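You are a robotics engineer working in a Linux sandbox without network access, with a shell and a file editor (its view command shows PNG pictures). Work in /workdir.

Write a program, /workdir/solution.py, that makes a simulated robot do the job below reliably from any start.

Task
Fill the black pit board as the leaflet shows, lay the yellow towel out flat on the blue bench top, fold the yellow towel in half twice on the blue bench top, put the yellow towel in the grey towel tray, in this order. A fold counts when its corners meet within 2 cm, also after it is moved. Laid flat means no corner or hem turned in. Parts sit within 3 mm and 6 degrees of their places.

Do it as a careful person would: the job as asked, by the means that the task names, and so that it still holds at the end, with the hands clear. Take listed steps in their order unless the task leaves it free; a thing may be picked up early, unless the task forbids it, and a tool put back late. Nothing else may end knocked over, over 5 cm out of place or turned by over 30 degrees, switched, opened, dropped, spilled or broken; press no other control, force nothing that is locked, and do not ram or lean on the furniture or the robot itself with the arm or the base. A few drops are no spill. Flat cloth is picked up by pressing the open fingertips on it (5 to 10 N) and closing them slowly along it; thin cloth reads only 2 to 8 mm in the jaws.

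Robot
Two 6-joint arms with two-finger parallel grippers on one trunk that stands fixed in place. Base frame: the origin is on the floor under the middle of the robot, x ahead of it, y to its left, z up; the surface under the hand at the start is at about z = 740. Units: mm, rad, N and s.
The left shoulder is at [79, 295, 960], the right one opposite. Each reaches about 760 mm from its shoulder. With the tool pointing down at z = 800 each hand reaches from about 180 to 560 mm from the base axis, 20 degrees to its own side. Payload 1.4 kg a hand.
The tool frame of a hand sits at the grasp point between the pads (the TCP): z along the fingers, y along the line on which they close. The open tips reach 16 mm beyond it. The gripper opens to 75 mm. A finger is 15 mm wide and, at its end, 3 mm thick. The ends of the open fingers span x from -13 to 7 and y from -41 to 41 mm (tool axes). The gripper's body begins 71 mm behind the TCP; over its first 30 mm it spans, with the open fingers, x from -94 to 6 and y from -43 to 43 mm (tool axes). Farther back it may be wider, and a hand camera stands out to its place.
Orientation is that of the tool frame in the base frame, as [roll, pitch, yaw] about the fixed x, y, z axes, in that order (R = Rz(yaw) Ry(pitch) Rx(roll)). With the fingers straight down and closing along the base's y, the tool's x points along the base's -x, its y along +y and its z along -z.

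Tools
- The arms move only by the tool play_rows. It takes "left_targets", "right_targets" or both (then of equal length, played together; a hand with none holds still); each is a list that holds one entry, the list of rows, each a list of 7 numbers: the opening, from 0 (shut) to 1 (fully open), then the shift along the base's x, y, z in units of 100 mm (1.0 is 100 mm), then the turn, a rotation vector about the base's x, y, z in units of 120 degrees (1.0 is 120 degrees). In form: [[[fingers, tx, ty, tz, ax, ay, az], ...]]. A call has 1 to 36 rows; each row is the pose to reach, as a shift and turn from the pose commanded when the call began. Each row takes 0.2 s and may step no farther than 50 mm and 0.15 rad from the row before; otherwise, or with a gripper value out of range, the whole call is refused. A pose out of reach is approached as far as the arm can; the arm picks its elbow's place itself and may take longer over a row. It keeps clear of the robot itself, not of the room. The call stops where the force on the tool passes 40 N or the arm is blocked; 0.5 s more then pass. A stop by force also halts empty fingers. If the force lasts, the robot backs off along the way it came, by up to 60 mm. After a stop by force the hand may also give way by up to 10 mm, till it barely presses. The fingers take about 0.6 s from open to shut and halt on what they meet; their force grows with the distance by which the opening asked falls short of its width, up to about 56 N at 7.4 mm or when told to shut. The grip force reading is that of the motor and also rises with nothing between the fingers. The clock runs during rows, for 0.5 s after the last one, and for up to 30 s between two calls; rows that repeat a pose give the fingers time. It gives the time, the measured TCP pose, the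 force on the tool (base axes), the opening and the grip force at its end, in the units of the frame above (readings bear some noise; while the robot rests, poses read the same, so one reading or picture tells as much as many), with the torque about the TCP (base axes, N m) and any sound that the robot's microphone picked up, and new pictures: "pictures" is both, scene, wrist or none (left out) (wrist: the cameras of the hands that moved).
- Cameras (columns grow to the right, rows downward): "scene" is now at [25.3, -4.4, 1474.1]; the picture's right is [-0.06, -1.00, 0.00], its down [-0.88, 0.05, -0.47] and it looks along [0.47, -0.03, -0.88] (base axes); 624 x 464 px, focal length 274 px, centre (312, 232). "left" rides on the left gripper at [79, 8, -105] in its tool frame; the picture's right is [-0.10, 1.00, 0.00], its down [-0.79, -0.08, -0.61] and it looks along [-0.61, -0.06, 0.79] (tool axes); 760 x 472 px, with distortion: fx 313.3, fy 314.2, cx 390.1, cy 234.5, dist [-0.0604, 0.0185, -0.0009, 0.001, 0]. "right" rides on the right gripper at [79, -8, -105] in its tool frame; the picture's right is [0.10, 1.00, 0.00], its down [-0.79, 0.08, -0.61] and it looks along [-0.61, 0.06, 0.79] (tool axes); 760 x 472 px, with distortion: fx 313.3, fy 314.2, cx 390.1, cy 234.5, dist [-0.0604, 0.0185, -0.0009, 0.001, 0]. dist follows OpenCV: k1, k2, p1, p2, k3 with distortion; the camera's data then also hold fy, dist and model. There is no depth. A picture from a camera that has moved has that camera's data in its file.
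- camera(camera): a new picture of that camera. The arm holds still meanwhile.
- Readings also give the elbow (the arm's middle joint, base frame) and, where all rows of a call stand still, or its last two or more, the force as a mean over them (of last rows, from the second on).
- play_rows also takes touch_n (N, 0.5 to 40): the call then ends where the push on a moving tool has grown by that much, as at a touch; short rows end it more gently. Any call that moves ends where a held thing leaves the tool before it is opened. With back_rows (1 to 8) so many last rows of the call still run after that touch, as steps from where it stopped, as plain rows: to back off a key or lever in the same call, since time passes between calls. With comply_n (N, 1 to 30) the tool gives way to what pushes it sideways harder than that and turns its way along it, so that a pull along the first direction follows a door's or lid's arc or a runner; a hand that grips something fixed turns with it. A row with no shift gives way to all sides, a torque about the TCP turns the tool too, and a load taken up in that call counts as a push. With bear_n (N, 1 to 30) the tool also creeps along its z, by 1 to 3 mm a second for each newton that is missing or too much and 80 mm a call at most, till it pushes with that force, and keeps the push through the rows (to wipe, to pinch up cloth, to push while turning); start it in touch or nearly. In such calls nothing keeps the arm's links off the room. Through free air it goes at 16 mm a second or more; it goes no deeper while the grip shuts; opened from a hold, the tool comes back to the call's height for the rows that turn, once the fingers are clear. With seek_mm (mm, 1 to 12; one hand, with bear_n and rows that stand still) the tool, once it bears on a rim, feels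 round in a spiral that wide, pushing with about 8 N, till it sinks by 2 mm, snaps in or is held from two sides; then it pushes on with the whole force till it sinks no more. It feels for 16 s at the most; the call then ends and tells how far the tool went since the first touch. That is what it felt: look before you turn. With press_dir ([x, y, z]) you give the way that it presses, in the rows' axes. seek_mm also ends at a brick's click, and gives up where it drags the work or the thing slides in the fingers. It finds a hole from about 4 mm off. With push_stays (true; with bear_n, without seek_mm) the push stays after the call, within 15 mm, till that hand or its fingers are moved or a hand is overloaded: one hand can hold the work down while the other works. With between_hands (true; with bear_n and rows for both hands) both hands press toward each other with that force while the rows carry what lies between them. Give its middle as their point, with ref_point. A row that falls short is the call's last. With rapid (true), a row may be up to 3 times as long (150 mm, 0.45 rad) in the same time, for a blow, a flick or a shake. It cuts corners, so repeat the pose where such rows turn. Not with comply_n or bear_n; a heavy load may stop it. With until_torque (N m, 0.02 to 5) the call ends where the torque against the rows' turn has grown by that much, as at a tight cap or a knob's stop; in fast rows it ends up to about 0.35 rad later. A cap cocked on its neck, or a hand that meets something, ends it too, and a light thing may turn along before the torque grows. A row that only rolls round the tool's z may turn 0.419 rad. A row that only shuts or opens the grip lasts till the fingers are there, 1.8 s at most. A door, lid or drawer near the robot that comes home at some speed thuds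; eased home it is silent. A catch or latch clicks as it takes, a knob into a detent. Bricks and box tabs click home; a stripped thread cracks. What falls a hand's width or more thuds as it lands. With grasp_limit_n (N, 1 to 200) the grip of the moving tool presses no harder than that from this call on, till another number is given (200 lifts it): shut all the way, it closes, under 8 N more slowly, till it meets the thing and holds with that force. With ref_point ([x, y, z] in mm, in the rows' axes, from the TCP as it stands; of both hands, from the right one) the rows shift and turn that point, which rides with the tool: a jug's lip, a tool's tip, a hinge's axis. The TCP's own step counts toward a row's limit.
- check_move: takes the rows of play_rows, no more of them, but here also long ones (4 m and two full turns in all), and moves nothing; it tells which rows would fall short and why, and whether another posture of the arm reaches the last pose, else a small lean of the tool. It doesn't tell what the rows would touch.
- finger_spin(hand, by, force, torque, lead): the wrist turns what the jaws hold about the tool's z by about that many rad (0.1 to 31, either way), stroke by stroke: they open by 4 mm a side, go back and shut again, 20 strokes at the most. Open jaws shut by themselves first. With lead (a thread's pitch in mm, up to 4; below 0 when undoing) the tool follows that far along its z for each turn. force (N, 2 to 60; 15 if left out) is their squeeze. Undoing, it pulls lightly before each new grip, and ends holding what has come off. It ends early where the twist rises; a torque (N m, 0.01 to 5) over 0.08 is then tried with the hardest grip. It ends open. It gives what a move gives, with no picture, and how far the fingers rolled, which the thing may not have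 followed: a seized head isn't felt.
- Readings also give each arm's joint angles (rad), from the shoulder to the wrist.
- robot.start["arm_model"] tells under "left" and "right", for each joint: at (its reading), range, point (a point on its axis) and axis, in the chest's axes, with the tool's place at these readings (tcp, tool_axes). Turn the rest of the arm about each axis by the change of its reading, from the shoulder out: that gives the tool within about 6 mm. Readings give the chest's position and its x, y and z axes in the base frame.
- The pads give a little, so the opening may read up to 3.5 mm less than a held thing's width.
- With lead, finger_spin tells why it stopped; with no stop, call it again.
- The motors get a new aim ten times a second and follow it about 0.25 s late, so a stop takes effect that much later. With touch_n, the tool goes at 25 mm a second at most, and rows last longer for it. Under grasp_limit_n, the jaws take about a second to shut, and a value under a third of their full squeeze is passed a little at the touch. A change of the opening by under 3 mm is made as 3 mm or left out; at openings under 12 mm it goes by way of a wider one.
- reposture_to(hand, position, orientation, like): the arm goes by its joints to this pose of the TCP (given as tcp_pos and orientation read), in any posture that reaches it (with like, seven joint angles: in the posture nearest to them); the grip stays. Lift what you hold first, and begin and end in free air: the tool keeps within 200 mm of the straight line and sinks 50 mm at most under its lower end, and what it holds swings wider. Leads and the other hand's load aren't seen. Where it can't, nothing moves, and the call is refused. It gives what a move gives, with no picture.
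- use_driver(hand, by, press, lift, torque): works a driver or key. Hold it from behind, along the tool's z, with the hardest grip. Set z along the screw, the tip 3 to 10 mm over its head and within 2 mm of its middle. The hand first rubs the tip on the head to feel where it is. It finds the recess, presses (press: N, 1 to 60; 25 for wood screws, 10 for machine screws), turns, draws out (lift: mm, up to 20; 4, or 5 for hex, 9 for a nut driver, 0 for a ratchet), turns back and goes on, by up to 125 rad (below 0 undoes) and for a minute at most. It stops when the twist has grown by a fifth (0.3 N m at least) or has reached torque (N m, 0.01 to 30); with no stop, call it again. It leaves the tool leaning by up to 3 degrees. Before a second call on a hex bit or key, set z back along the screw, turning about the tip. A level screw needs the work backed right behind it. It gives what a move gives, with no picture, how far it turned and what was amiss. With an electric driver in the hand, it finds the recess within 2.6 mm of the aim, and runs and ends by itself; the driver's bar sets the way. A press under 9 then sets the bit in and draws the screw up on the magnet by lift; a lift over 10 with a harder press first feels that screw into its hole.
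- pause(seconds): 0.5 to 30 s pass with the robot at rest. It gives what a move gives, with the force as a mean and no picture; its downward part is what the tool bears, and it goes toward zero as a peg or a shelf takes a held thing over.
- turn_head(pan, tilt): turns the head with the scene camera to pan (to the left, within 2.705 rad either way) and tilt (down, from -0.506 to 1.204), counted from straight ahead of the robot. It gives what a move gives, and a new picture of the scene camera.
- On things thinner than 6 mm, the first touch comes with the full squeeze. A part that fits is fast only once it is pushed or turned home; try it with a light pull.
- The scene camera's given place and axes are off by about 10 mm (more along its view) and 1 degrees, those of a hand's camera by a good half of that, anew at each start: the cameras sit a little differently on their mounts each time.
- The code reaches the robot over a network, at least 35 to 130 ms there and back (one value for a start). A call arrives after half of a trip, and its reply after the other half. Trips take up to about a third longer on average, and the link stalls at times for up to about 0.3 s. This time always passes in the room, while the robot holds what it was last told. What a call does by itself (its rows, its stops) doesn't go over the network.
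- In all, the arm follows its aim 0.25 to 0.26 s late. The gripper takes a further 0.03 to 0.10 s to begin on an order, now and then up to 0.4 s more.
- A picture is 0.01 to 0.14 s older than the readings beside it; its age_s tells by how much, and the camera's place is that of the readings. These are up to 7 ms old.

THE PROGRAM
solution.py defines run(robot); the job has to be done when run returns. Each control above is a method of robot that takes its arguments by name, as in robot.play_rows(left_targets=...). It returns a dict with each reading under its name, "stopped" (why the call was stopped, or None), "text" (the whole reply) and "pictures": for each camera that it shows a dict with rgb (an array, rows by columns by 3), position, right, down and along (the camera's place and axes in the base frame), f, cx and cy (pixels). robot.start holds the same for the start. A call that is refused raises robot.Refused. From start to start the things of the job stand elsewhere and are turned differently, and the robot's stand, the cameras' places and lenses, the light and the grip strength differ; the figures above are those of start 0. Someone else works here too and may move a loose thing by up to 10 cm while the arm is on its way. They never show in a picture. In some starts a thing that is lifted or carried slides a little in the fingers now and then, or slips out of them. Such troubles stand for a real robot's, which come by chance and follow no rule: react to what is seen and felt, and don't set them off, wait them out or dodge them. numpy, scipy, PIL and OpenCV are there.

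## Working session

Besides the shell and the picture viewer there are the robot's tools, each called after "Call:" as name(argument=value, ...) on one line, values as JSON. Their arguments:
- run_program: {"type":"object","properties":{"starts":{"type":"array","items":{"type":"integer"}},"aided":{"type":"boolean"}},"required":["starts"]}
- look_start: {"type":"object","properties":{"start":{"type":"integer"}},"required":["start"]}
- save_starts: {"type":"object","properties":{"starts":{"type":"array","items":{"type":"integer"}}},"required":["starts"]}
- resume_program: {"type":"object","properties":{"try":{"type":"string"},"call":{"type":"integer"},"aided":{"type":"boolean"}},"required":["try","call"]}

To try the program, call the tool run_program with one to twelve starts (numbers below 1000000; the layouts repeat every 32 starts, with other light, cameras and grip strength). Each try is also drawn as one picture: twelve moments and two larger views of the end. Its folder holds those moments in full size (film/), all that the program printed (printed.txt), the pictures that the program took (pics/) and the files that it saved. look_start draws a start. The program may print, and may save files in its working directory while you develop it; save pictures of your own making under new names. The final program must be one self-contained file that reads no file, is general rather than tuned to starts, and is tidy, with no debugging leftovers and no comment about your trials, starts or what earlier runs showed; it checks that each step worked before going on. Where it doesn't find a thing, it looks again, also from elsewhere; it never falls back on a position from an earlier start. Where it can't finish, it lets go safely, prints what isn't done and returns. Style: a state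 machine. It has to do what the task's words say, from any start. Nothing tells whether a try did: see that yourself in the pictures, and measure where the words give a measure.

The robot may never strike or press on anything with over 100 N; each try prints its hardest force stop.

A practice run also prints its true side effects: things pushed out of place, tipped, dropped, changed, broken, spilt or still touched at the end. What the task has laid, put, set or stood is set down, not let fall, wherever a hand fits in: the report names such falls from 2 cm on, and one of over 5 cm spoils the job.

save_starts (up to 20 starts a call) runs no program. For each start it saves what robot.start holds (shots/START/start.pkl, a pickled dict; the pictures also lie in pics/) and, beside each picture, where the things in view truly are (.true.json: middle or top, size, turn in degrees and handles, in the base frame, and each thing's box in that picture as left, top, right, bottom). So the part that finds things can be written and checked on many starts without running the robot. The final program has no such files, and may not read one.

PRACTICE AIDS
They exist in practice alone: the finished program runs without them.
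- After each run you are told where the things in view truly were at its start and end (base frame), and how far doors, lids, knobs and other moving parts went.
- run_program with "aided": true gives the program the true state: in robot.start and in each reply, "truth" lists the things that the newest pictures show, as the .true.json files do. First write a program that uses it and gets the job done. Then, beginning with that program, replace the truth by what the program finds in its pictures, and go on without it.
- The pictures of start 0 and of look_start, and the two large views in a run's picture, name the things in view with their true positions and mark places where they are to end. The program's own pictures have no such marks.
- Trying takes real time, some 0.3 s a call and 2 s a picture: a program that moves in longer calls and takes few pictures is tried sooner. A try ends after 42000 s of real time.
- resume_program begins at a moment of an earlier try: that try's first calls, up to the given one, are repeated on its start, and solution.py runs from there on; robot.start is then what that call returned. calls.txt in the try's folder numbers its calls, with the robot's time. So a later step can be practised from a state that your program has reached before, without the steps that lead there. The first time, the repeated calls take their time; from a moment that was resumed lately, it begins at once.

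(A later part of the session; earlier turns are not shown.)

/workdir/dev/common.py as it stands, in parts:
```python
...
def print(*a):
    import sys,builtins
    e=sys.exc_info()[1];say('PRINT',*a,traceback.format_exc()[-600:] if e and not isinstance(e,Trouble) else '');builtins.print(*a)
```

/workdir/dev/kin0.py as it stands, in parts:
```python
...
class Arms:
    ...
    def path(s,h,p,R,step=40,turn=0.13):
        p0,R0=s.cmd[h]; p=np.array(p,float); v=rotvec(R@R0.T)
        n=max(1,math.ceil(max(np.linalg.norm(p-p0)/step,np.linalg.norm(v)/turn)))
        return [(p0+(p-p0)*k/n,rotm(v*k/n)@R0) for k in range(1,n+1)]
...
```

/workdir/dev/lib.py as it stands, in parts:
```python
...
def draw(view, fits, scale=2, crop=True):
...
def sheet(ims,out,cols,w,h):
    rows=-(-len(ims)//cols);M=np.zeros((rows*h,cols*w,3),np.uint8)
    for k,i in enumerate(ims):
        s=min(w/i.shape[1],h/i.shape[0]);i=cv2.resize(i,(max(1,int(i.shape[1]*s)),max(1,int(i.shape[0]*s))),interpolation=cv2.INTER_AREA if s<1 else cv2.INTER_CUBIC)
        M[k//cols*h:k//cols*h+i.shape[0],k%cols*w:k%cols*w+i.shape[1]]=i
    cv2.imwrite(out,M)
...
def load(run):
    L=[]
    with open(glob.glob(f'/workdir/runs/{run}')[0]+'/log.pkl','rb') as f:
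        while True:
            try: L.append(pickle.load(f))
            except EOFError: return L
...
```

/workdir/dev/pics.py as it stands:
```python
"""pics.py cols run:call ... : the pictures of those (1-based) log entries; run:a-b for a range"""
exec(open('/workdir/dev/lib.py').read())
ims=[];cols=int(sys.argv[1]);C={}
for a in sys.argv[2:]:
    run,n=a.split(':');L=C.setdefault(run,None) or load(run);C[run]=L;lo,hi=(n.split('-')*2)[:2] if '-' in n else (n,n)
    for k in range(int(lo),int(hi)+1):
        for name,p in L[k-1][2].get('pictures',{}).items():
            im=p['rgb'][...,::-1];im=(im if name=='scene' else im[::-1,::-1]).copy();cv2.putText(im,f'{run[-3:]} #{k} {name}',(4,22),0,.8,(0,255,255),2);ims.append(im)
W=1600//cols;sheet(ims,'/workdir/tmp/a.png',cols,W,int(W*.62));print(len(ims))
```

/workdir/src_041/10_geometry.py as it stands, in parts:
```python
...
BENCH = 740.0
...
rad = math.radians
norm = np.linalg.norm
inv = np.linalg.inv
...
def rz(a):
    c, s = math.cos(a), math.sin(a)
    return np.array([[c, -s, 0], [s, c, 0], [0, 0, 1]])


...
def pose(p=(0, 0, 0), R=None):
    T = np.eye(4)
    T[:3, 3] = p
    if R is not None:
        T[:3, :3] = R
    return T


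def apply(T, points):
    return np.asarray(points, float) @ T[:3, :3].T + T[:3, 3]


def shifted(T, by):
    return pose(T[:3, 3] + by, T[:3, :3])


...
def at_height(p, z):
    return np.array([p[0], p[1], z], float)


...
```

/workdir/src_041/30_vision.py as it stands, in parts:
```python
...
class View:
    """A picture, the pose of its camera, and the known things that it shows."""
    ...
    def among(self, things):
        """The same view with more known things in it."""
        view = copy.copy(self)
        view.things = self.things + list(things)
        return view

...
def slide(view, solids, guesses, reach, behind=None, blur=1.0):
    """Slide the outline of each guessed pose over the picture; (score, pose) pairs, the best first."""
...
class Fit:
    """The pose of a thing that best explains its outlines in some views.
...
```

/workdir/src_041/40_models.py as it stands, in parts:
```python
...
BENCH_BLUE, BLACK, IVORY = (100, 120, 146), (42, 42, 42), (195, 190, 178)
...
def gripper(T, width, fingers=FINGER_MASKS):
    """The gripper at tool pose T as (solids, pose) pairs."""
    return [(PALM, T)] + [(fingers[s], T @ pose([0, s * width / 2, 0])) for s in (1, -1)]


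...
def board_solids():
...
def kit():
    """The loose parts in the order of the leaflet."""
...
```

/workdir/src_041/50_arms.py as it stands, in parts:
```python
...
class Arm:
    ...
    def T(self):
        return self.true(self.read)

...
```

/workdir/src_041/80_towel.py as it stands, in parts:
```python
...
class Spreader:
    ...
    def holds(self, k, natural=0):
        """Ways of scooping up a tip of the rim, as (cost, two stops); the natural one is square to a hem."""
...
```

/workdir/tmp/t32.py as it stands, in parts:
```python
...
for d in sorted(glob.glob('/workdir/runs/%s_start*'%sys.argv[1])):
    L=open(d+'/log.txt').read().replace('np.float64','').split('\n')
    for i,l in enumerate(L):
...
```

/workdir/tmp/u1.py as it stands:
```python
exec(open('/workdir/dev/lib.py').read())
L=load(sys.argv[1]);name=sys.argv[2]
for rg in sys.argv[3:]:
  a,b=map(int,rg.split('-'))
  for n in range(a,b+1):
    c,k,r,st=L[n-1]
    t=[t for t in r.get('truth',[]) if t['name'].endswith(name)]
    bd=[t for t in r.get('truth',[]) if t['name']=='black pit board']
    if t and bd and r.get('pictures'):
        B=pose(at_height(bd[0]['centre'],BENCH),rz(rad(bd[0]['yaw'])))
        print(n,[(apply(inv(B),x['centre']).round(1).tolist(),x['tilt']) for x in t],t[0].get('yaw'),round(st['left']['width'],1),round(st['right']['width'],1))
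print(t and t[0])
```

```bash
cd /workdir; F='s/np.float64//g; s/array//g; s/, /,/g'; sed "$F" runs/041_start472/log.txt | awk '{ n=substr($3,2)+0; if (n>255 && n<420) print }' | grep -vE "sight_seat" | cut -c1-160; python tmp/u1.py 041_start472 marker 270-339 | head -8; python dev/pics.py 3 041_start472:173-183 041_start472:258-275
```

```text
1774 335.9 #258 lower ((5.7),([-6.7, 0.9, 7.1]))
1797 339.2 #262 at_home ('valve tool',(0.52))
1797 339.2 #262 seat ('valve tool',(([-0.3, 0. ,46. ]),0,[560.0,485.0,763.0],91.0),(0.96),[('red',None),('red',None),('blu',None),('blu',(1.0)),('soc',(1.0)),('
1809 342.0 #264 locate ('paint marker',(([ 326.,-144., 748.]),(-0.0)),[321.0,-150.0,747.0])
1852 351.4 #272 pick r w13.5 hold [-26.2   0.   22.2] tilt 71.2
2013 377.7 #287 hand_over l w13.5 hold [23.5  0.  76.8] tilt -20.0
2069 386.2 #294 lower ((35.9),([0.9,0.2,6.2]))
2144 395.9 #308 lower ((35.4),([0. ,0.2,8.6]))
2190 401.9 #316 lower ((36.7),([0.1,0.2,7.6]))
2273 411.6 #329 lower ((34.8),([0.6,0.8,8.5]))
2325 418.9 #339 lower ((37.1),([-0.2, 0.5, 8.5]))
2336 420.3 #340 seat TROUBLE the paint marker did not go home
2336 420.3 #340 seat_part TROUBLE the paint marker did not go home
2336 420.3 #340 PRINT Setback: the paint marker did not go home. 
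2392 428.8 #344 lower ((-1.4),([-1.6, 0.4, 0.8]))
2404 431.2 #346 put_aside 
2409 432.3 #347 search_board ('paint marker',(740.0,([-340., 235.,   8.]),(0.0)),[(([-364., 204.,   8.]),90)])
2432 437.2 #349 recover 
2457 443.3 #351 locate ('paint marker',(([369.,132.,748.]),(-0.0)),[364.0,117.0,747.0])
2499 452.4 #359 pick r w13.5 hold [28.1 -0.   5.6] tilt -110.8
2631 472.7 #374 hand_over l w14.4 hold [24.6  0.  76.3] tilt -20.1
2768 486.6 #390 lower ((13.1),([-3.2, 1.7,10.3]))
2794 490.1 #394 seat ('paint marker',(([ 0.7,-1.3,63. ]),0,[560.0,485.0,763.0],91.0),(0.93),[('red',(0.94)),('red',(1.0)),('blu',(0.9)),('blu',None),('soc',(1.0
2809 493.2 #396 locate ('pressure tester',(([384.,-76.,747.]),(-0.0)),[376.0,-81.0,747.0])
2855 502.3 #404 pick r w11.1 hold [-24.7   0.   26.3] tilt 70.1
3015 527.0 #418 hand_over l w11.1 hold [23.4 -0.  72.7] tilt -20.2
273 [([-631.7, 251.1, 26.0], 89)] -2.0 21.6 13.5
275 [([-578.7, 196.1, 107.0], 33)] 133.0 21.6 13.5
277 [([-578.7, 196.1, 107.0], 33)] 133.0 38.7 13.5
279 [([-578.7, 196.1, 107.0], 33)] 133.0 38.7 13.5
281 [([-578.7, 196.1, 107.0], 33)] 133.0 38.7 13.5
289 [([-38.2, 48.7, 144.0], 1)] 126.0 13.5 37.5
291 [([-38.1, 49.7, 117.0], 1)] 125.0 13.5 37.5
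293 [([-38.1, 49.7, 111.0], 1)] 126.0 13.5 37.5
10
```

View /workdir/tmp/a.png

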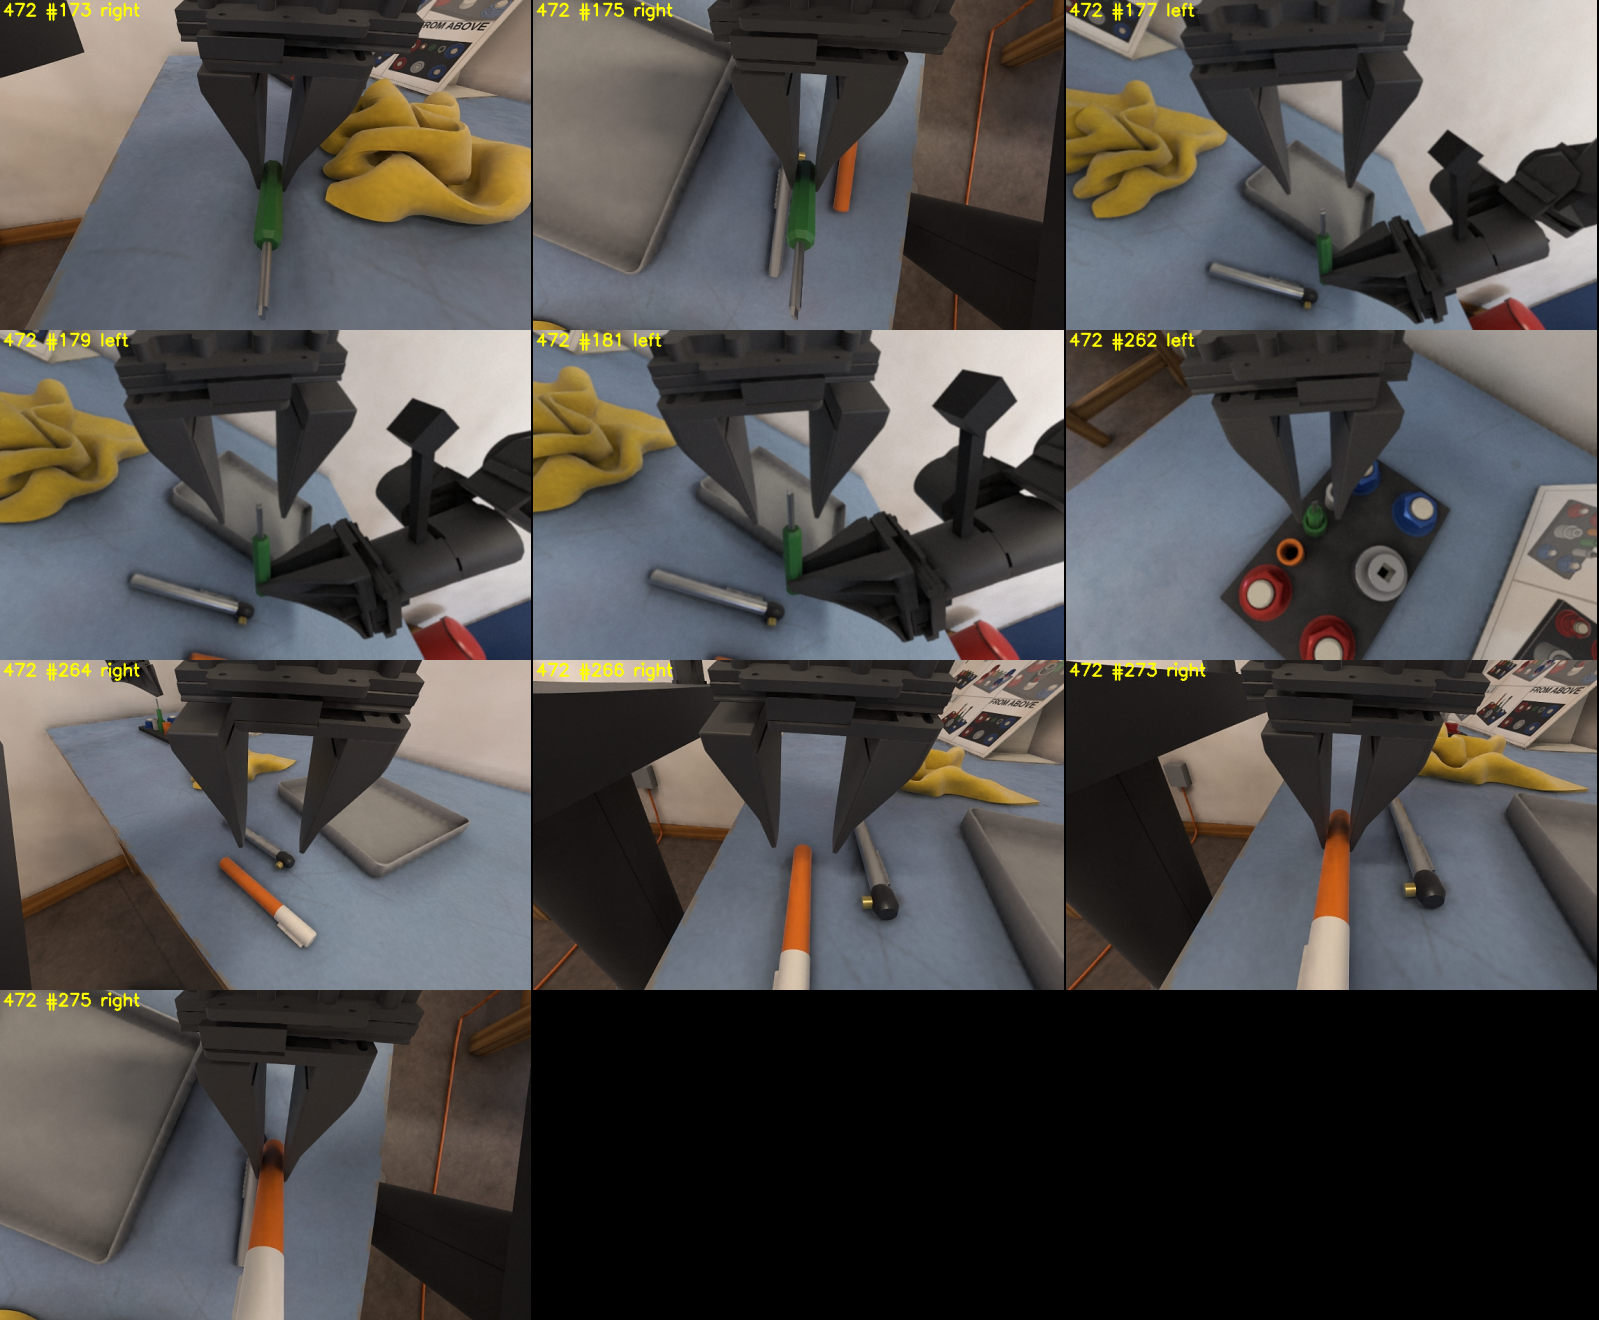

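```bash
cd /workdir; cat src/45_finding.py; sed -n 1,109p src/10_geometry.py | grep -E "^def |^[A-Z_, ]+ =|^class"
```

```text
# ---------------------------------------------------------------- finding things on the bench

TONE_WEIGHTS = np.array([0.7, 1.0, 1.0], np.float32)


def unhidden(view, things):
    """The mask of the pixels in which none of the things stands before the bench."""
    v, u = np.mgrid[1 : view.size[1] : 3, 1 : view.size[0] : 3]
    rays = view.rays(np.dstack([u, v])).reshape(-1, 3)
    free = (np.isinf(first_hit(things, view.eye, rays)[0]) & (rays[:, 2] < -0.2)).reshape(u.shape)
    free = cv2.erode(free.astype(np.float32), np.ones((3, 3)))
    return cv2.resize(free, tuple(view.size), interpolation=cv2.INTER_LINEAR)


def bench_tone(view, free):
    """The tone of the bench top in this picture."""
    grid = np.mgrid[300:820:8, -460:420:8, 0:1].reshape(3, -1).T + [0, 0, BENCH]
    uv = view.project(grid)
    uv = uv[view.shows(uv) & ((grid - view.eye) @ view.T[:3, 2] > 30)].round().astype(int)
    tones = view.tones[uv[:, 1], uv[:, 0]][free[uv[:, 1], uv[:, 0]] > 0.5]
    blueness = tones[:, 2] - tones[:, 1]
    if len(tones) < 50:
        return tone(BENCH_BLUE)
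    return np.median(tones[abs(blueness - np.percentile(blueness, 85)) < 0.06], axis=0)


class Plan:
    """What a picture shows of a level rectangle, seen from straight above: x runs down the rows, y along them."""

    def __init__(self, view, low, high, z, cell):
        self.low, self.z, self.cell = np.array(low[:2], float), z, cell
        x, y = np.mgrid[low[0] : high[0] : cell, low[1] : high[1] : cell]
        self.points = np.dstack([x, y, np.full(x.shape, z)])
        self.uv = view.project(self.points)
        self.seen = view.shows(self.uv, 1) & ((self.points - view.eye) @ view.T[:3, 2] > 30)
        self.view = view

    def of(self, image):
        return self.view.sample(image, self.uv)

    def point(self, row, column):
        return np.r_[self.low + self.cell * np.array([row, column]), self.z]


def stencil(thing, turn, cell):
    """How a thing differs from its floor when seen from above, and the cells that count."""
    n = int(thing.radius / cell) + 4
    x, y = np.mgrid[-n : n + 1, -n : n + 1] * cell
    eye = np.array([0, 0, BENCH + 5000])
    rays = unit(np.dstack([x, y, np.full(x.shape, BENCH)]).reshape(-1, 3) - eye)
    tones = first_hit([(thing.solids, thing.at([0, 0], turn))], eye, rays)[2].reshape(x.shape + (3,))
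    window = cv2.dilate((~np.isnan(tones[..., 0])).astype(np.float32), np.ones((5, 5)))
    difference = np.nan_to_num(tones - tone(BLACK if thing.is_on_plate() else BENCH_BLUE)).astype(np.float32) * TONE_WEIGHTS
    return cv2.GaussianBlur(difference, (0, 0), 0.8), window


def likely_spots(view, thing, free, low, high, count=4):
    """Resting poses at which the colours match a thing's; (score, pose) pairs, the best first."""
    cell = 6.0 if thing.radius > 100 else 3.0
    rim = thing.radius + 5 * cell
    plan = Plan(view, np.array(low[:2]) - rim, np.array(high[:2]) + rim, thing.floor + thing.height / 2, cell)
    towel = cv2.dilate(cv2.erode(yellow(view).astype(np.float32), np.ones((5, 5))), np.ones((11, 11)))
    valid = (plan.of(free * (towel < 0.5)) > 0.5) * plan.seen.astype(np.float32)
    backdrop = np.median(view.tones[free > 0.5], axis=0) if thing.is_on_plate() else bench_tone(view, free)
    found = (plan.of(view.tones) - backdrop).astype(np.float32) * TONE_WEIGHTS * valid[..., None]
    power = (found**2).sum(2)
    turns = [0.0] if thing.radius < 30 else np.arange(0, thing.period - 0.01, rad(10))
    scores = []
    for turn in turns:
        wanted, window = stencil(thing, turn, cell)
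        own = (wanted**2).sum(2)
        common = cv2.matchTemplate(found, wanted, cv2.TM_CCORR)
        total = cv2.matchTemplate(np.dstack([power, valid]), np.dstack([window, own]), cv2.TM_CCORR)
        scores.append(2 * common / (total + 0.3 * own.sum()))
    best, which = np.max(scores, axis=0), np.argmax(scores, axis=0)
    half, spots = len(window) // 2, []
    for _ in range(count):
        row, column = np.unravel_index(best.argmax(), best.shape)
        if best[row, column] > 0.25:
            spots.append((best[row, column], thing.at(plan.point(row + half, column + half), turns[which[row, column]])))
        cv2.circle(best, (int(column), int(row)), int(min(thing.radius * 1.5, 50) / cell), 0, -1)
    return spots


def merit(fit):
    return fit.share * math.sqrt(fit.count)


def fit_at_rest(view, thing, rest, place, turns, count):
    """Fit a thing in one of its resting poses near a place, starting from the best `count` of some turns."""
    solids, centre, fits = [moved(solid, rest) for solid in thing.solids], thing.middle(rest), []
    reach = min(60, (32 if isinstance(thing, Pen) else 14) * view.focal[0] / norm(place - view.eye))
    feet = [pose(place, rz(turn)) for turn in turns]
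    for _, foot in slide(view, solids, feet, reach, BENCH_BLUE)[:count] or [(0, feet[0])]:
        middle = view.on_plane(view.project(apply(foot, centre)), thing.floor + centre[2])
        start = pose(at_height(middle, thing.floor), rz(bearing(foot[:3, 0])))
        spread = [15, 15, 1 if isinstance(thing, Pen) else 2, 0.7, 0.7, 15]
        fits.append(Fit([view], solids, start, spread, reaches=(6, 4, 3, 2), behind=BENCH_BLUE))
        fits[-1].T = fits[-1].T @ rest
    return max(fits, key=merit)


def resting_fit(view, thing, T):
    """Fit a thing that rests near T; a pen may lie the other way round, a ring may have fallen over."""
    (place, turn), usual, near = thing.spot(T), thing.rests[0], np.radians([0, -4, 4])
    if isinstance(thing, Pen):
        ways = [(place, turn)] + [(place - shift * level(turn), turn + math.pi) for shift in (0, 28)]
        return max((fit_at_rest(view, thing, usual, p, t + near, 2) for p, t in ways), key=merit)
    if not isinstance(thing, Ring):
        return fit_at_rest(view, thing, usual, place, turn + near, 3)
    turns = turn + np.arange(0, thing.period - 0.01, rad(15))
    upright = fit_at_rest(view, thing, usual, place, turns, 3)
    if upright.share > 0.85 and thing.rest(T) is usual:
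        return upright
    ways = zip(thing.rests[1:], (turns, turn + np.radians(range(0, 360, 20))))
    fallen = max((fit_at_rest(view, thing, rest, place, turns, 3) for rest, turns in ways), key=merit)
    return fallen if fallen.share > 0.65 and fallen.count > 25 and merit(fallen) > 1.1 * merit(upright) else upright


def deck_offset(view):
    """How far from its place the robot's deck shows. The bench's edge can pass for its rim, but lies farther out."""
    spread, reaches = [15, 12, 0.1, 0.03, 0.03, 0.03], (10, 8, 5, 3, 2)
    guesses = itertools.product((0, -25, 25), ((110, 110, 110), (40, 25, 20)))
    fits = [Fit([view], DECK, pose([x, 0, 0]), spread, pose(), reaches, floor) for x, floor in guesses]
    fits = [fit for fit in fits if fit.count > 35]
    if not fits:
        return np.zeros(3)
    nearest, clearest = min(fits, key=lambda fit: fit.T[0, 3] - fit.count / 30), max(fits, key=lambda fit: fit.count)
    return np.array([nearest.T[0, 3], clearest.T[1, 3], 0])


class Scene:
    """What is known of the bench and the things on it."""

    def __init__(self):
        self.bench, self.leaflet = Thing("bench", BENCH_TOP), Thing("leaflet", leaflet_solids())
        self.board, self.tray = Thing("pit board", board_solids()), Thing("tray", tray_solids(), 180)
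        self.towel, self.heap, self.parts = None, None, kit()
        self.tray_home, self.tray_touched = None, False

    def seated(self):
        return [part for part in self.parts if part.seat is not None]

    def free_seats(self, part):
        return [seat for seat in part.seats if all(norm(seat - other.seat[:3, 3]) > 10 for other in self.seated())]

    def things(self, *but):
        """All that has been seen, as (solids, pose) pairs."""
        for part in self.seated():
            part.T = self.board.T @ part.seat
        known = [self.board, self.tray, self.leaflet, self.heap, *self.parts]
        return [(DECK, pose())] + [(t.solids, t.T) for t in known if t and t.T is not None and t not in but]

    def obstacles(self, *but):
        walls = [] if self.bench.T is None else [(WALLS, self.bench.T)]
        things = [(TRAY_WALLS if solids is self.tray.solids else solids, T) for solids, T in self.things(*but)]
        return things + [(PLATFORM + HEAD_POLE, pose())] + walls

    def covers(self, part):
        """Whether the towel lies on a part."""
        return self.towel and any(self.towel.depth(ball) > 4 - ball[3] for ball in placed(part.T, part.balls))

    def note_tray(self, T):
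        """Take note of the tray's pose. Its home goes along with it, unless it was the robot that moved it."""
        if not self.tray_touched:
            self.tray_home = T[:3, 3] + (0 if self.tray_home is None else self.way_home())
        self.tray.T, self.tray_touched = T, False

    def way_home(self):
        return at_height(self.tray_home - self.tray.T[:3, 3], 0)

    def bounds(self):
        return self.bench.T[:2, 3] - BENCH_HALF, self.bench.T[:2, 3] + BENCH_HALF

    def open_bench(self, view, *but):
        """The mask of the pixels that should show bare bench."""
        free = unhidden(view, view.things + self.things(*but))
        v, u = np.mgrid[1 : view.size[1] : 3, 1 : view.size[0] : 3]
        on_top = (abs(view.on_plane(np.dstack([u, v]), BENCH) - self.bench.T[:3, 3])[..., :2] < BENCH_HALF).all(2)
        return free * cv2.resize(cv2.erode(on_top.astype(np.float32), np.ones((3, 3))), tuple(view.size))

    def open_plate(self, view, *but):
        """The mask of the pixels that should show the board's bare plate."""
        v, u = np.mgrid[1 : view.size[1] : 3, 1 : view.size[0] : 3]
        met = first_hit(view.things + self.things(*but), view.eye, view.rays(np.dstack([u, v])).reshape(-1, 3))[1]
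        on_top = (met == id(self.board.solids[0])).reshape(u.shape)
        return cv2.resize(cv2.erode(on_top.astype(np.float32), np.ones((3, 3))), tuple(view.size))

    def find_bench(self, view):
        """Find the bench top; gives the view's pose, set right by that level rectangle and the robot's deck."""
        bare, view = view.among([(SHOULDERS, pose())]), view.among(self.things() + [(PLATFORM, pose())])
        free = unhidden(view, view.things)
        blue = norm((view.tones - bench_tone(view, free))[..., 1:], axis=2) < 0.13
        mask = cv2.morphologyEx((blue & (free > 0.5)).astype(np.uint8), cv2.MORPH_OPEN, np.ones((5, 5)))
        rim = max(cv2.findContours(mask, cv2.RETR_EXTERNAL, cv2.CHAIN_APPROX_NONE)[0], key=len, default=[])
        if len(rim) < 400:
            raise Trouble("the bench top is not to be seen")
        hull, cut = cv2.convexHull(rim), cv2.erode(free, np.ones((21, 21)), borderValue=0) < 0.5
        outer = [p for p in rim[:, 0].tolist() if cv2.pointPolygonTest(hull, p, True) < 1.5 and not cut[p[1], p[0]]]
        rays, seen = view.rays(outer), view.on_plane(rim[:, 0], BENCH)
        guess = pose([seen[:, 0].max() - BENCH_HALF[0], (seen[:, 1].max() + seen[:, 1].min()) / 2, BENCH])

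        def misses(d):
            T = nudged(guess, d)
            eye, along = apply(inv(T), view.eye), rays @ T[:3, :3]
            outside = (abs(eye - along * eye[2] / along[:, 2:])[:, :2] - BENCH_HALF).max(1)
            return np.r_[outside / 3, d[2] / 10, d[3:] / rad(0.5)]

        rough = nudged(guess, least_squares(misses, np.zeros(6), loss="soft_l1", x_scale="jac").x)
        fit = Fit([view], BENCH_TOP, rough, [5, 5, 5, 0.3, 0.3, 0.3], reaches=(3, 2), behind=(120, 120, 120))
        levelled = pose(UP * BENCH) @ inv(fit.T) @ view.T
        if fit.share < 0.4 or abs(levelled[2, 3] - view.eye[2]) > 55:
            raise Trouble("the bench's edges are unclear")
        bare.T = pose(at_height(view.eye, levelled[2, 3]), levelled[:3, :3])
        T = shifted(bare.T, -deck_offset(bare))
        self.bench.T = pose(at_height(T[:3, 3] - levelled[:3, 3], BENCH))
        return T

    def find(self, view, thing, near=None, within=130, least=0.6):
        """Look for a resting thing in a view, all over its floor or near a point; gives its outline's fit."""
        but = [thing, *self.seated()] if thing is self.board else [thing]
        low, high = self.bounds() if near is None else (near[:2] - within, near[:2] + within)
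        free = (self.open_plate if thing.is_on_plate() else self.open_bench)(view, *but)
        spots = likely_spots(view, thing, free, low, high, 6 if thing is self.tray else 3)
        if near is not None:
            spots.sort(key=lambda spot: norm(thing.spot(spot[1])[0] - near) / 400 - spot[0])
        turns = (0, math.pi / 2) if thing is self.tray else (0,)
        for _, T in spots:
            fits = [resting_fit(view.among(self.things(*but)), thing, T @ pose(R=rz(turn))) for turn in turns]
            fit = max(fits, key=lambda fit: fit.share)
            if fit.share > least and fit.count > 20:
                return fit
        return None

    def find_leaflet(self, view):
        view, solids = view.among(self.things(self.leaflet)), self.leaflet.solids
        behind = self.board.spot()[0] + [250, 0, 0]
        guesses = [pose(behind + [0, y, 0], rz(rad(turn))) for y in (-160, 0, 160) for turn in (-8, 0, 8)]
        fit = resting_fit(view, self.leaflet, slide(view, solids, guesses, 50, BENCH_BLUE)[0][1])
        if fit.share < 0.4:
            raise Trouble("the leaflet is not to be seen")
        self.leaflet.T = fit.T

    def find_towel(self, view):
        """Note the towel's rim, and where it is in the way as a heap."""
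        self.towel, self.heap = Patch.seen(view, *self.bounds()), None
        if self.towel:
            feet, top = np.array_split(self.towel.rim - self.towel.middle, 24), UP * 65
            sectors = [np.vstack([foot, foot + UP * 6, 0.55 * foot + top, 0 * top, top]) for foot in feet]
            self.heap = Thing("towel", [Solid(sector) for sector in sectors])
            self.heap.T = pose(self.towel.middle)

    def glimpse(self, view, parts):
        """Note the likeliest place of each part; a closer look has to confirm it."""
        for part in parts:
            part.T, part.floor = None, BENCH
        free, taken = self.open_bench(view), []
        spots = [(*spot, part) for part in parts for spot in likely_spots(view, part, free, *self.bounds())]
        for score, T, part in sorted(spots, key=lambda spot: -spot[0]):
            balls = placed(T, part.balls)
            if score > 0.35 and part.T is None and all(gap_between(balls, other) > -8 for other in taken):
                part.T = T
                taken.append(balls)
BENCH = 740.0
BENCH_HALF = np.array([350.0, 650.0])
SIDE = {"left": 1, "right": -1}
OTHER = {"left": "right", "right": "left"}
UP = np.array([0.0, 0.0, 1.0])
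class Trouble(Exception):
def rx(a):
def ry(a):
def rz(a):
def rotm(vector):
def rotvec(R):
def pose(p=(0, 0, 0), R=None):
    T = np.eye(4)
def apply(T, points):
def shifted(T, by):
def nudged(T, d):
def offset(A, B):
    E = inv(A) @ B
def unit(v):
def wrap(angle, period=2 * math.pi):
def bearing(v):
def level(angle):
def at_height(p, z):
def tool(p, heading, lean=0.0):
```

```bash
cd /workdir; mkdir -p tmp/ds; cat > tmp/u2.py <<'P'
# dataset: one file for each carry of a part (pick .. seat)
exec(open('/workdir/dev/lib.py').read())
import re
from multiprocessing import Pool
def one(d):
    run=os.path.basename(d);L=load(run);lines=[l.split(None,3) for l in open(d+'/log.txt') if re.match(r' *\d+ +[\d.]+ #',l)];cur=None;name=None;out=0
    for _,_,n,txt in [l for l in lines if len(l)==4]:
        n=int(n[1:])
        if txt.startswith('locate ('): name=txt.split("'")[1]
        if txt.startswith('pick ') and 'TROUBLE' not in txt: cur=dict(run=run,name=name,pick=n,sights=[],lowers=[],over=None,hand=txt[5])
        elif cur is None: continue
        elif txt.startswith('hand_over ') and 'TROUBLE' not in txt: cur['over']=n;cur['taker']=txt[10]
        elif txt.startswith('sight_seat ('): cur['sights'].append(n)
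        elif txt.startswith('lower ('): cur['lowers'].append((n,float(re.findall(r'-?[\d.]+',txt.replace('float64',''))[0])))
        elif txt.startswith('seat ') or 'TROUBLE' in txt:
            cur['end']=(n,txt.strip()[:60] if 'TROUBLE' in txt else 'ok')
            cur['L']={k:L[k-1] for k in range(cur['pick']-1,n+1)}
            pickle.dump(cur,open(f"/workdir/tmp/ds/{run}_{cur['pick']}.pkl",'wb'));cur=None;out+=1
    return out
ds=[d for r in sys.argv[1:] for d in sorted(glob.glob(f'/workdir/runs/{r}_start*'))]
with Pool(2) as p: print(p.map(one,ds))
P
time python tmp/u2.py 038 039 040 041; du -sh tmp/ds
```

```text
4.0K	tmp/dsmultiprocessing.pool.RemoteTraceback: 
"""
Traceback (most recent call last):
  File "/workdir/tmp/u2.py", line 14, in one
    elif txt.startswith('lower ('): cur['lowers'].append((n,float(re.findall(r'-?[\d.]+',txt.replace('float64',''))[0])))
                                                            ~~~~~^^^^^^^^^^^^^^^^^^^^^^^^^^^^^^^^^^^^^^^^^^^^^^^^^^^^^^
ValueError: could not convert string to float: '.'
"""

The above exception was the direct cause of the following exception:

Traceback (most recent call last):
  File "/workdir/tmp/u2.py", line 21, in <module>
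    with Pool(2) as p: print(p.map(one,ds))
                             ~~~~~^^^^^^^^
ValueError: could not convert string to float: '.'

real	0m2.685s
user	0m0.895s
sys	0m1.425s
```

```bash
cd /workdir; sed -i "s/r'-?\[\\\\d.\]+',txt/r'-?\\\\d+\\\\.\\\\d+',txt/" tmp/u2.py; grep -n findall tmp/u2.py | cut -c1-160; time python tmp/u2.py 038 039 040 041; du -sh tmp/ds
cat > tmp/u3.py <<'P'
# true holds from board fits + truth
exec(open('/workdir/dev/lib.py').read())
from multiprocessing import Pool
BOARD=board_solids();KIT={p.name:p for p in kit()}
def view_of(e,h):
    c,k,r,st=e;s=st[h];return View(r['pictures'][h],s['T']@s['mount'],gripper(s['T'],s['width']))
def one(f):
    D=pickle.load(open(f,'rb'));h=D.get('taker',D['hand']);h={'l':'left','r':'right'}[h];part=KIT[D['name']];out=[]
    for n in D['sights']:
        e=D['L'][n];c,k,r,st=e
        if c!='camera': continue
        tr=[t for t in r.get('truth',[]) if t['name'].endswith(D['name'])];bd=[t for t in r.get('truth',[]) if t['name']=='black pit board']
        if not tr or not bd: continue
        B=pose(at_height(bd[0]['centre'],BENCH),rz(rad(bd[0]['yaw'])));s=st[h];P=s['T']@s['hold']
        t=min(tr,key=lambda t:norm(np.array(t['centre'])-P[:3,3]))
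        v=view_of(e,h).among([(part.solids,P)])
        g=slide(v,BOARD,[B@pose([0,0,z]) for z in (0,12,-12)],50,BENCH_BLUE)
        if not g: continue
        fit=Fit([v],BOARD,g[0][1],[15,15,10,2,2,2],B,(10,6,4,3,2),BENCH_BLUE)
        if fit.share<0.5: continue
        c_tool=apply(inv(s['T'])@fit.T@inv(B),t['centre']);L=getattr(part,'length',part.height)
        out.append(dict(n=n,true=c_tool,est=apply(s['hold'],[0,0,L/2]),tilt=t['tilt'],board=fit.T,share=fit.share,up=(inv(s['T'])@fit.T)[:3,2],yaw=t['yaw']-bd[0]['yaw']))
    return os.path.basename(f)[:-4],dict(name=D['name'],hand=h,out=out,lowers=D['lowers'],end=D['end'],over=D['over'])
if __name__=='__main__':
    with Pool(2) as p: R=dict(p.map(one,sorted(glob.glob('/workdir/tmp/ds/*.pkl'))))
    pickle.dump(R,open('/workdir/tmp/holds.pkl','wb'))
P
time OMP_NUM_THREADS=1 python tmp/u3.py
```

```text
14:        elif txt.startswith('lower ('): cur['lowers'].append((n,float(re.findall(r'-?\d+\.\d+',txt.replace('float64',''))[0])))
[8, 8, 5, 8, 8, 14, 8, 8, 8, 8, 0, 4, 8, 8, 10, 9, 8, 8, 11, 8, 9, 8, 8, 8, 9, 8, 9, 8, 8, 8, 8, 8, 4, 8, 9, 8, 8, 12, 10, 8, 10, 8, 8, 11, 10, 8, 8, 9]
3.3G	tmp/ds
real	0m13.336s
user	0m3.945s
sys	0m4.607s

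real	1m8.678s
user	2m10.886s
sys	0m2.226s
```

```bash
cd /workdir; cat > tmp/u4.py <<'P'
import pickle,numpy as np,collections
np.set_printoptions(precision=1,suppress=True,linewidth=170)
R=pickle.load(open('/workdir/tmp/holds.pkl','rb'));G=collections.defaultdict(list)
for k,r in R.items():
    if not r['out']: continue
    first=r['lowers'][0][0] if r['lowers'] else 1e9
    o=[x for x in r['out'] if x['n']<=first] or r['out'][:1]
    true=np.median([x['true'] for x in o],0);e=o[-1]['est']-true;up=o[-1]['up'];side=np.cross([0,1,0],up)
    G[r['name'].replace('red ','').replace('blue ','')].append((e@side,e[1],e@up,np.degrees(np.arctan2(up[0],-up[2])),len(r['lowers']),k,r['end'][1],[l[1] for l in r['lowers']],np.median([x['tilt'] for x in o])))
for n,g in G.items():
    a=np.array([x[:3] for x in g]);print(n,len(g),'mean',a.mean(0),'sd',a.std(0),'lowers',sorted(collections.Counter(x[4] for x in g).items()))
    for x in g:
        if x[4]>1 or abs(x[0])>3.5 or abs(x[2])>7: print('   ',np.array(x[:4]),x[5],x[6][:30],x[7][:9],x[8])
P
python tmp/u4.py
```

```text
wheel nut 186 mean [ 0.4 -0.  -0.6] sd [1.6 0.5 0.7] lowers [(0, 3), (1, 165), (2, 17), (3, 1)]
    [ -0.9   0.3   0.3 -20.2] 038_start353_123 ok [24.0, -1.6] 1.0
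    [-11.4   0.5  -2.  -30.4] 038_start369_135 ok [20.4, 21.1, -1.2] 1.0
    [ -2.2   0.4   0.2 -31.8] 038_start382_45 ok [20.3, -0.2] 4.0
    [ -0.4   0.4   0.1 -11.7] 039_start385_161 ok [23.2, 0.8] 0.5
    [ -0.4   0.3   0.1 -11.6] 039_start394_77 ok [21.7, 0.2] 2.0
    [  0.1  -0.1  -0.2 -11. ] 039_start397_108 ok [23.1, 0.7] 1.0
    [  1.1   0.   -0.4 -40. ] 039_start397_74 ok [19.8, -0.4] 0.5
    [  0.6   0.5  -0.4 -40.7] 039_start411_137 ok [17.8, -0.9] 1.0
    [  1.2  -0.1  -1.6 -30.2] 040_start420_129 ok [19.1, -0.4] 1.0
    [ -0.3   0.4   0.1 -20.8] 040_start420_92 ok [22.6, 0.8] 1.0
    [  0.9   0.4  -0.9 -41.1] 040_start421_89 ok [19.2, -0.3] 1.0
    [  0.4   0.5  -0.1 -11.8] 040_start424_108 ok [23.7, -0.6] 1.5
    [ -0.1   0.6  -0.3 -12.5] 040_start424_46 ok [23.2, 0.2] 1.0
    [  2.3  -0.2  -3.  -22.4] 040_start425_126 ok [19.6, -0.6] 3.0
    [ -0.1   0.1  -1.1 -40.2] 040_start430_115 ok [20.3, -0.6] 1.0
    [  0.5  -0.8  -0.5 -12.1] 041_start466_73 ok [22.7, 0.2] 1.0
    [  0.2  -0.3  -0.3 -31.1] 041_start468_48 ok [17.8, -0.8] 1.0
    [-13.4  -0.7  -0.2 -40.1] 041_start479_120 ok [22.9, -0.1] 1.0
socket 49 mean [-1.2  0.1  0.4] sd [0.9 0.4 0.4] lowers [(0, 1), (1, 28), (2, 10), (3, 4), (4, 1), (5, 2), (9, 3)]
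    [ -1.6   0.1   0.8 -19.8] 038_start353_156 ok [13.7, 0.1] 0.0
    [ -0.8   0.2   0.2 -29.6] 038_start361_176 ok [14.0, 0.4] 1.0
    [  0.7   0.1  -0.6 -28. ] 038_start378_169 ok [14.7, 0.3] 1.0
    [ -0.5   0.1   0.3 -19.5] 039_start390_238 ok [11.7, -0.0] 1.0
    [ -1.2  -0.1   0.  -20.7] 039_start391_152 ok [11.2, 15.2, 1.1] 1.0
    [ -1.6   0.3   0.4 -30.1] 039_start400_145 ok [15.5, -0.7] 1.0
    [ -2.2   0.6   0.7 -20.6] 039_start401_189 ok [12.7, 0.2] 1.0
    [ -1.9   0.1   0.5 -20.4] 039_start404_145 ok [14.1, -0.6] 0.0
    [ -1.4   0.6   0.4 -20.3] 040_start420_171 ok [12.3, -0.6] 0.0
    [ -3.3  -0.1   0.6 -40. ] 040_start421_243 ok [15.6, 15.4, 1.4] 1.0
    [ -2.2   0.5   0.3 -30.5] 040_start430_155 ok [14.6, 1.0] 1.0
    [ -1.1  -0.2   0.4 -10.3] 040_start435_141 ok [15.4, 0.1] 1.0
    [-0.2 -0.3  0.8 -9.3] 040_start438_167 ok [15.5, 16.3, 0.2] 1.0
    [ -1.    0.1   0.1 -28.9] 040_start442_162 seat TROUBLE the socket did no [14.8, 15.0, 14.3, 15.4, 14.6, 15.2, 14.0, 15.2, 12.7] 0.5
    [ -3.8   0.3  -0.1 -40.4] 041_start453_170 ok [13.9, 14.6, 13.8, 15.1, 1.5] 1.0
    [ -2.1  -0.1   0.7 -30.1] 041_start460_182 seat TROUBLE the socket did no [12.7, 17.1, 17.1, 17.7, 16.6, 17.4, 16.5, 16.9, 6.2] 1.0
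    [ -3.4  -0.4   0.5 -32.4] 041_start460_298 seat TROUBLE the socket did no [15.4, 17.6, 16.7, 17.4, 17.1, 17.7, 17.6, 16.8, 16.5] 2.0
    [ -1.   -0.4   0.2 -19.4] 041_start463_311 ok [14.9, 16.1, 16.2, -0.2] 0.0
    [ -3.1  -0.4   0.5 -40.7] 041_start466_195 lower TROUBLE the arm met some [15.0, 14.5, 14.6, 14.2, 14.6] 1.0
    [ -0.7   0.4   0.4 -20.6] 041_start475_142 ok [15.2, 10.9, 3.3] 1.0
valve tool 43 mean [ 0.4 -0.1  2.1] sd [2.5 0.4 2.1] lowers [(1, 33), (2, 4), (3, 5), (4, 1)]
    [ -1.4   0.1   0.4 -30. ] 038_start353_192 ok [32.2, 31.6, 1.3] 0.5
    [  3.7   0.2   0.3 -20.2] 039_start384_179 ok [1.8] 0.0
    [  1.7  -0.3   3.7 -10.5] 039_start394_281 ok [35.6, 34.5, 3.2] 0.0
    [ -4.3  -0.    2.9 -29.7] 039_start397_215 ok [35.6, 3.9] 1.0
    [ 1.6 -0.2  4.8 19.9] 039_start411_288 ok [35.6, 35.2, 3.2] 1.0
    [  6.    0.6   3.1 -20.1] 040_start421_290 ok [36.2, 35.6, 4.4] 1.0
    [ -2.9   0.2   4.3 -10.5] 040_start424_193 ok [37.3, 5.3] 0.5
    [  3.8  -0.6   2.2 -20.3] 040_start425_181 ok [2.8] 0.0
    [ -3.9  -0.4   2.  -20.2] 040_start430_192 ok [34.1, 2.9] 0.0
    [ 5.5  0.1  2.4 19.9] 041_start472_205 ok [33.3, 33.1, 5.7] 0.0
    [ -4.5   0.3   2.5 -40. ] 041_start475_234 ok [33.9, 3.0] 0.5
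    [ -3.8  -0.2   1.8 -29.6] 041_start476_175 ok [33.2, 33.5, 33.6, 3.5] 1.0
paint marker 44 mean [ 0.2 -0.6 -0.3] sd [1.9 0.5 3. ] lowers [(0, 1), (1, 41), (2, 1), (5, 1)]
    [ -3.6  -0.6  -4.2 -10.3] 039_start409_230 ok [-0.5] 0.5
    [  2.9  -1.7   0.  -30.2] 040_start425_227 ok [32.0, 15.3] 6.0
    [  7.8   0.4   5.4 -19.9] 041_start472_272 seat TROUBLE the paint marker  [35.9, 35.4, 36.7, 34.8, 37.1] 1.0
    [  3.1   0.9  15.  -20.6] 041_start472_359 ok [13.1] 1.0
pressure tester 45 mean [-3.  -0.5  1.7] sd [3.5 0.7 2.8] lowers [(1, 29), (2, 7), (3, 3), (4, 1), (5, 5)]
    [ -3.5   0.1   0.4 -20.2] 038_start352_251 ok [0.5] 0.0
    [ -7.4  -0.7   0.9 -40.1] 038_start356_252 ok [30.2, -0.5] 0.0
    [ -4.6  -0.7  -0.3 -10.5] 038_start359_257 ok [-0.8] 1.0
    [ -5.1   0.1   1.1 -20. ] 038_start372_249 ok [0.6] 0.0
    [ -4.6  -1.1   0.4 -30.1] 038_start378_285 ok [0.5] 0.0
    [ -3.1  -0.9  -0.2 -30.2] 039_start386_274 ok [30.6, -0.4] 1.0
    [ -6.9  -0.5   5.  -10.1] 039_start391_275 ok [4.5] 1.0
    [ -7.8  -0.5   4.5 -20.3] 039_start397_303 seat TROUBLE the pressure test [35.1, 14.8, 35.7, 16.1, 34.6] 2.0
    [  3.4  -3.8   1.1 -20.3] 039_start397_395 seat TROUBLE the pressure test [32.3, 32.4, 33.8, 32.6, 32.7] 4.0
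    [  5.   -0.5   1.8 -20.5] 039_start397_486 ok [33.6, 33.2, 1.4] 1.0
    [ -4.4  -0.5   2.9 -19.9] 039_start400_249 ok [33.7, 2.1] 1.0
    [ -8.1   0.    3.1 -19.7] 039_start404_257 ok [33.9, 12.1] 2.0
    [-7.4 -1.   2.8 -9.8] 039_start409_273 ok [1.5] 1.0
    [ -3.1   0.1  -1.2 -29.7] 039_start411_383 ok [30.2, -0.8] 0.0
    [ -4.   -0.1   1.5 -20.5] 040_start419_266 ok [1.3] 1.0
    [ -0.7   0.4  -0.4 -40.8] 040_start420_297 ok [29.7, -1.3] 2.0
    [  2.9   0.2   3.  -20.3] 040_start421_393 ok [34.0, 33.1, 34.9, 32.8, 8.8] 1.0
    [ -5.3   0.2   2.2 -10.1] 040_start424_283 ok [1.9] 1.0
    [  1.5  -1.1   1.5 -20.3] 040_start425_280 ok [31.8, 31.7, 0.8] 1.0
    [-10.8  -0.5   5.7 -20. ] 040_start427_258 ok [37.0, 37.3, 35.3, 15.8] 0.0
    [ -5.6  -0.7   2.6 -20.2] 040_start430_279 ok [2.1] 2.0
    [ -2.1  -1.2  10.2 -10. ] 040_start435_255 ok [9.7] 1.0
    [  1.3  -0.1  -0.8 -20. ] 040_start438_285 ok [30.8, 30.1, 0.3] 1.0
    [ -7.3  -0.7  11.5 -20.9] 041_start460_510 seat TROUBLE the pressure test [43.5, 18.0, 43.3, 23.2, 41.5] 1.0
    [-3.7 -0.3  2.7 -9.8] 041_start463_433 ok [2.2] 0.0
    [ -3.6  -0.4   1.1 -20.1] 041_start464_239 ok [0.8] 1.0
    [ -5.2  -0.1  -0.1 -39.7] 041_start466_361 ok [-0.2] 1.0
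    [ -6.1   0.2   3.6 -19.8] 041_start468_258 ok [2.4] 1.0
    [ -5.4  -1.2   4.4 -10.1] 041_start469_254 ok [3.9] 3.0
    [  4.2  -0.1  -2.4 -20.1] 041_start472_404 ok [27.2, 28.0, 28.7, 27.2, -1.5] 2.0
    [ -4.9  -0.5   0.5 -41.1] 041_start476_285 ok [1.0] 0.0
    [ -5.2  -1.    1.3 -30.2] 041_start479_315 ok [31.9, 5.0] 1.0
```

```bash
cd /workdir; cat > tmp/u5.py <<'P'
import pickle,numpy as np,collections
np.set_printoptions(precision=1,suppress=True,linewidth=190)
R=pickle.load(open('/workdir/tmp/holds.pkl','rb'))
for name in('socket','wheel nut'):
  G=collections.defaultdict(list)
  for k,r in R.items():
    if not r['out'] or not r['name'].endswith(name): continue
    first=r['lowers'][0][0] if r['lowers'] else 1e9
    o=[x for x in r['out'] if x['n']<=first]
    if len(o)<2: continue
    true=np.median([x['true'] for x in o],0);up=o[-1]['up'];side=np.cross([0,1,0],up);lean=round(np.degrees(np.arctan2(up[0],-up[2]))/10)*10
    G[lean].append([(o[j]['est']-true)@d for j in(0,1,-1) for d in(side,up)]+[o[0]['tilt']])
  for l in sorted(G): a=np.array(G[l]);print(name,l,len(a),'median',np.median(a,0),'sd',a.std(0),'mad',1.5*np.median(abs(a-np.median(a,0)),0))
P
python tmp/u5.py
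cat > tmp/u6.py <<'P'
exec(open('/workdir/tmp/u3.py').read().split('def one')[0])
R=pickle.load(open('/workdir/tmp/holds.pkl','rb'));ims=[]
for k in sys.argv[1:]:
    D=pickle.load(open(f'/workdir/tmp/ds/{k}.pkl','rb'));r=R[k];h=r['hand'];part=KIT[D['name']];o=r['out'][1];e=D['L'][o['n']];s=e[3][h]
    first=r['lowers'][0][0];true=np.median([x['true'] for x in r['out'] if x['n']<=first],0)
    H=D['L'][r['out'][0]['n']][3][h]['hold'];H=shifted(H,true-apply(H,[0,0,getattr(part,'length',part.height)/2]));v=view_of(e,h).among([(BOARD,o['board'])])
    f=Fit([v],part.solids,s['T']@H,[.01]*6,reaches=(3,),behind=BENCH_BLUE);ims.append(draw(v,[f],8));print(k,f.share,f.count)
sheet(ims,'/workdir/tmp/a.png',4,400,500)
P
python tmp/u6.py 041_start460_182 041_start453_170 041_start466_195 040_start421_243 040_start442_162 041_start463_311 040_start438_167 039_start391_152
```

```text
socket -40 4 median [-1.8 -0.3 -2.9  0.1 -3.2  0.2  2. ] sd [1.3 0.2 1.3 0.4 0.8 0.3 1. ] mad [1.7 0.3 0.9 0.5 0.5 0.4 1.5]
socket -30 9 median [-0.4  0.  -1.4  0.2 -1.3  0.3  2. ] sd [0.9 0.7 1.1 0.3 1.1 0.4 1.2] mad [1.1 0.4 0.6 0.1 1.2 0.2 1.5]
socket -20 22 median [-0.5  0.1 -1.3  0.5 -1.1  0.5  1. ] sd [0.7 0.5 0.8 0.4 0.7 0.4 0.6] mad [0.5 0.5 0.7 0.3 0.5 0.3 0. ]
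socket -10 13 median [-0.6  0.3 -1.   0.8 -1.   0.8  1. ] sd [0.8 1.8 0.4 0.3 0.4 0.3 0.4] mad [0.7 0.6 0.5 0.1 0.5 0.1 0. ]
wheel nut -40 25 median [ 0.4 -0.7  0.8 -0.5  1.8 -0.9  1. ] sd [2.9 0.3 2.9 0.3 3.  0.3 0.4] mad [1.  0.3 0.5 0.2 0.5 0.3 0. ]
wheel nut -30 33 median [-0.1 -0.6  0.8 -1.   0.8 -0.9  1. ] sd [3.5 1.4 3.  1.  2.3 0.6 0.9] mad [0.9 0.7 0.6 0.7 1.2 0.7 0. ]
wheel nut -20 45 median [ 0.1 -0.5  0.6 -0.8  0.4 -0.6  1. ] sd [2.2 1.3 0.8 1.  0.8 0.7 0.7] mad [1.2 0.7 0.7 0.4 0.9 0.4 0. ]
wheel nut -10 75 median [ 0.3 -0.3  0.2 -0.6  0.1 -0.4  1. ] sd [0.8 0.8 0.5 0.6 0.5 0.5 0.7] mad [0.8 0.5 0.6 0.4 0.5 0.5 1.5]
wheel nut 0 1 median [ 0.5 -0.7  0.2 -1.5 -0.3 -0.8  1. ] sd [0. 0. 0. 0. 0. 0. 0.] mad [0. 0. 0. 0. 0. 0. 0.]
wheel nut 10 1 median [-0.5  2.6  0.  -0.3 -0.5  0.5  4. ] sd [0. 0. 0. 0. 0. 0. 0.] mad [0. 0. 0. 0. 0. 0. 0.]
wheel nut 20 6 median [ 0.7 -0.5  0.1  0.2 -0.3  0.6  1. ] sd [3.3 0.4 0.4 0.3 0.5 1.  0.4] mad [1.5 0.2 0.4 0.4 0.7 0.1 0. ]
041_start460_182 0.6222222222222222 56
041_start453_170 0.23376623376623376 18
041_start466_195 0.625 55
040_start421_243 0.4146341463414634 34
040_start442_162 0.44680851063829785 42
041_start463_311 0.5520833333333334 53
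040_start438_167 0.9696969696969697 96
039_start391_152 0.6774193548387096 63
```

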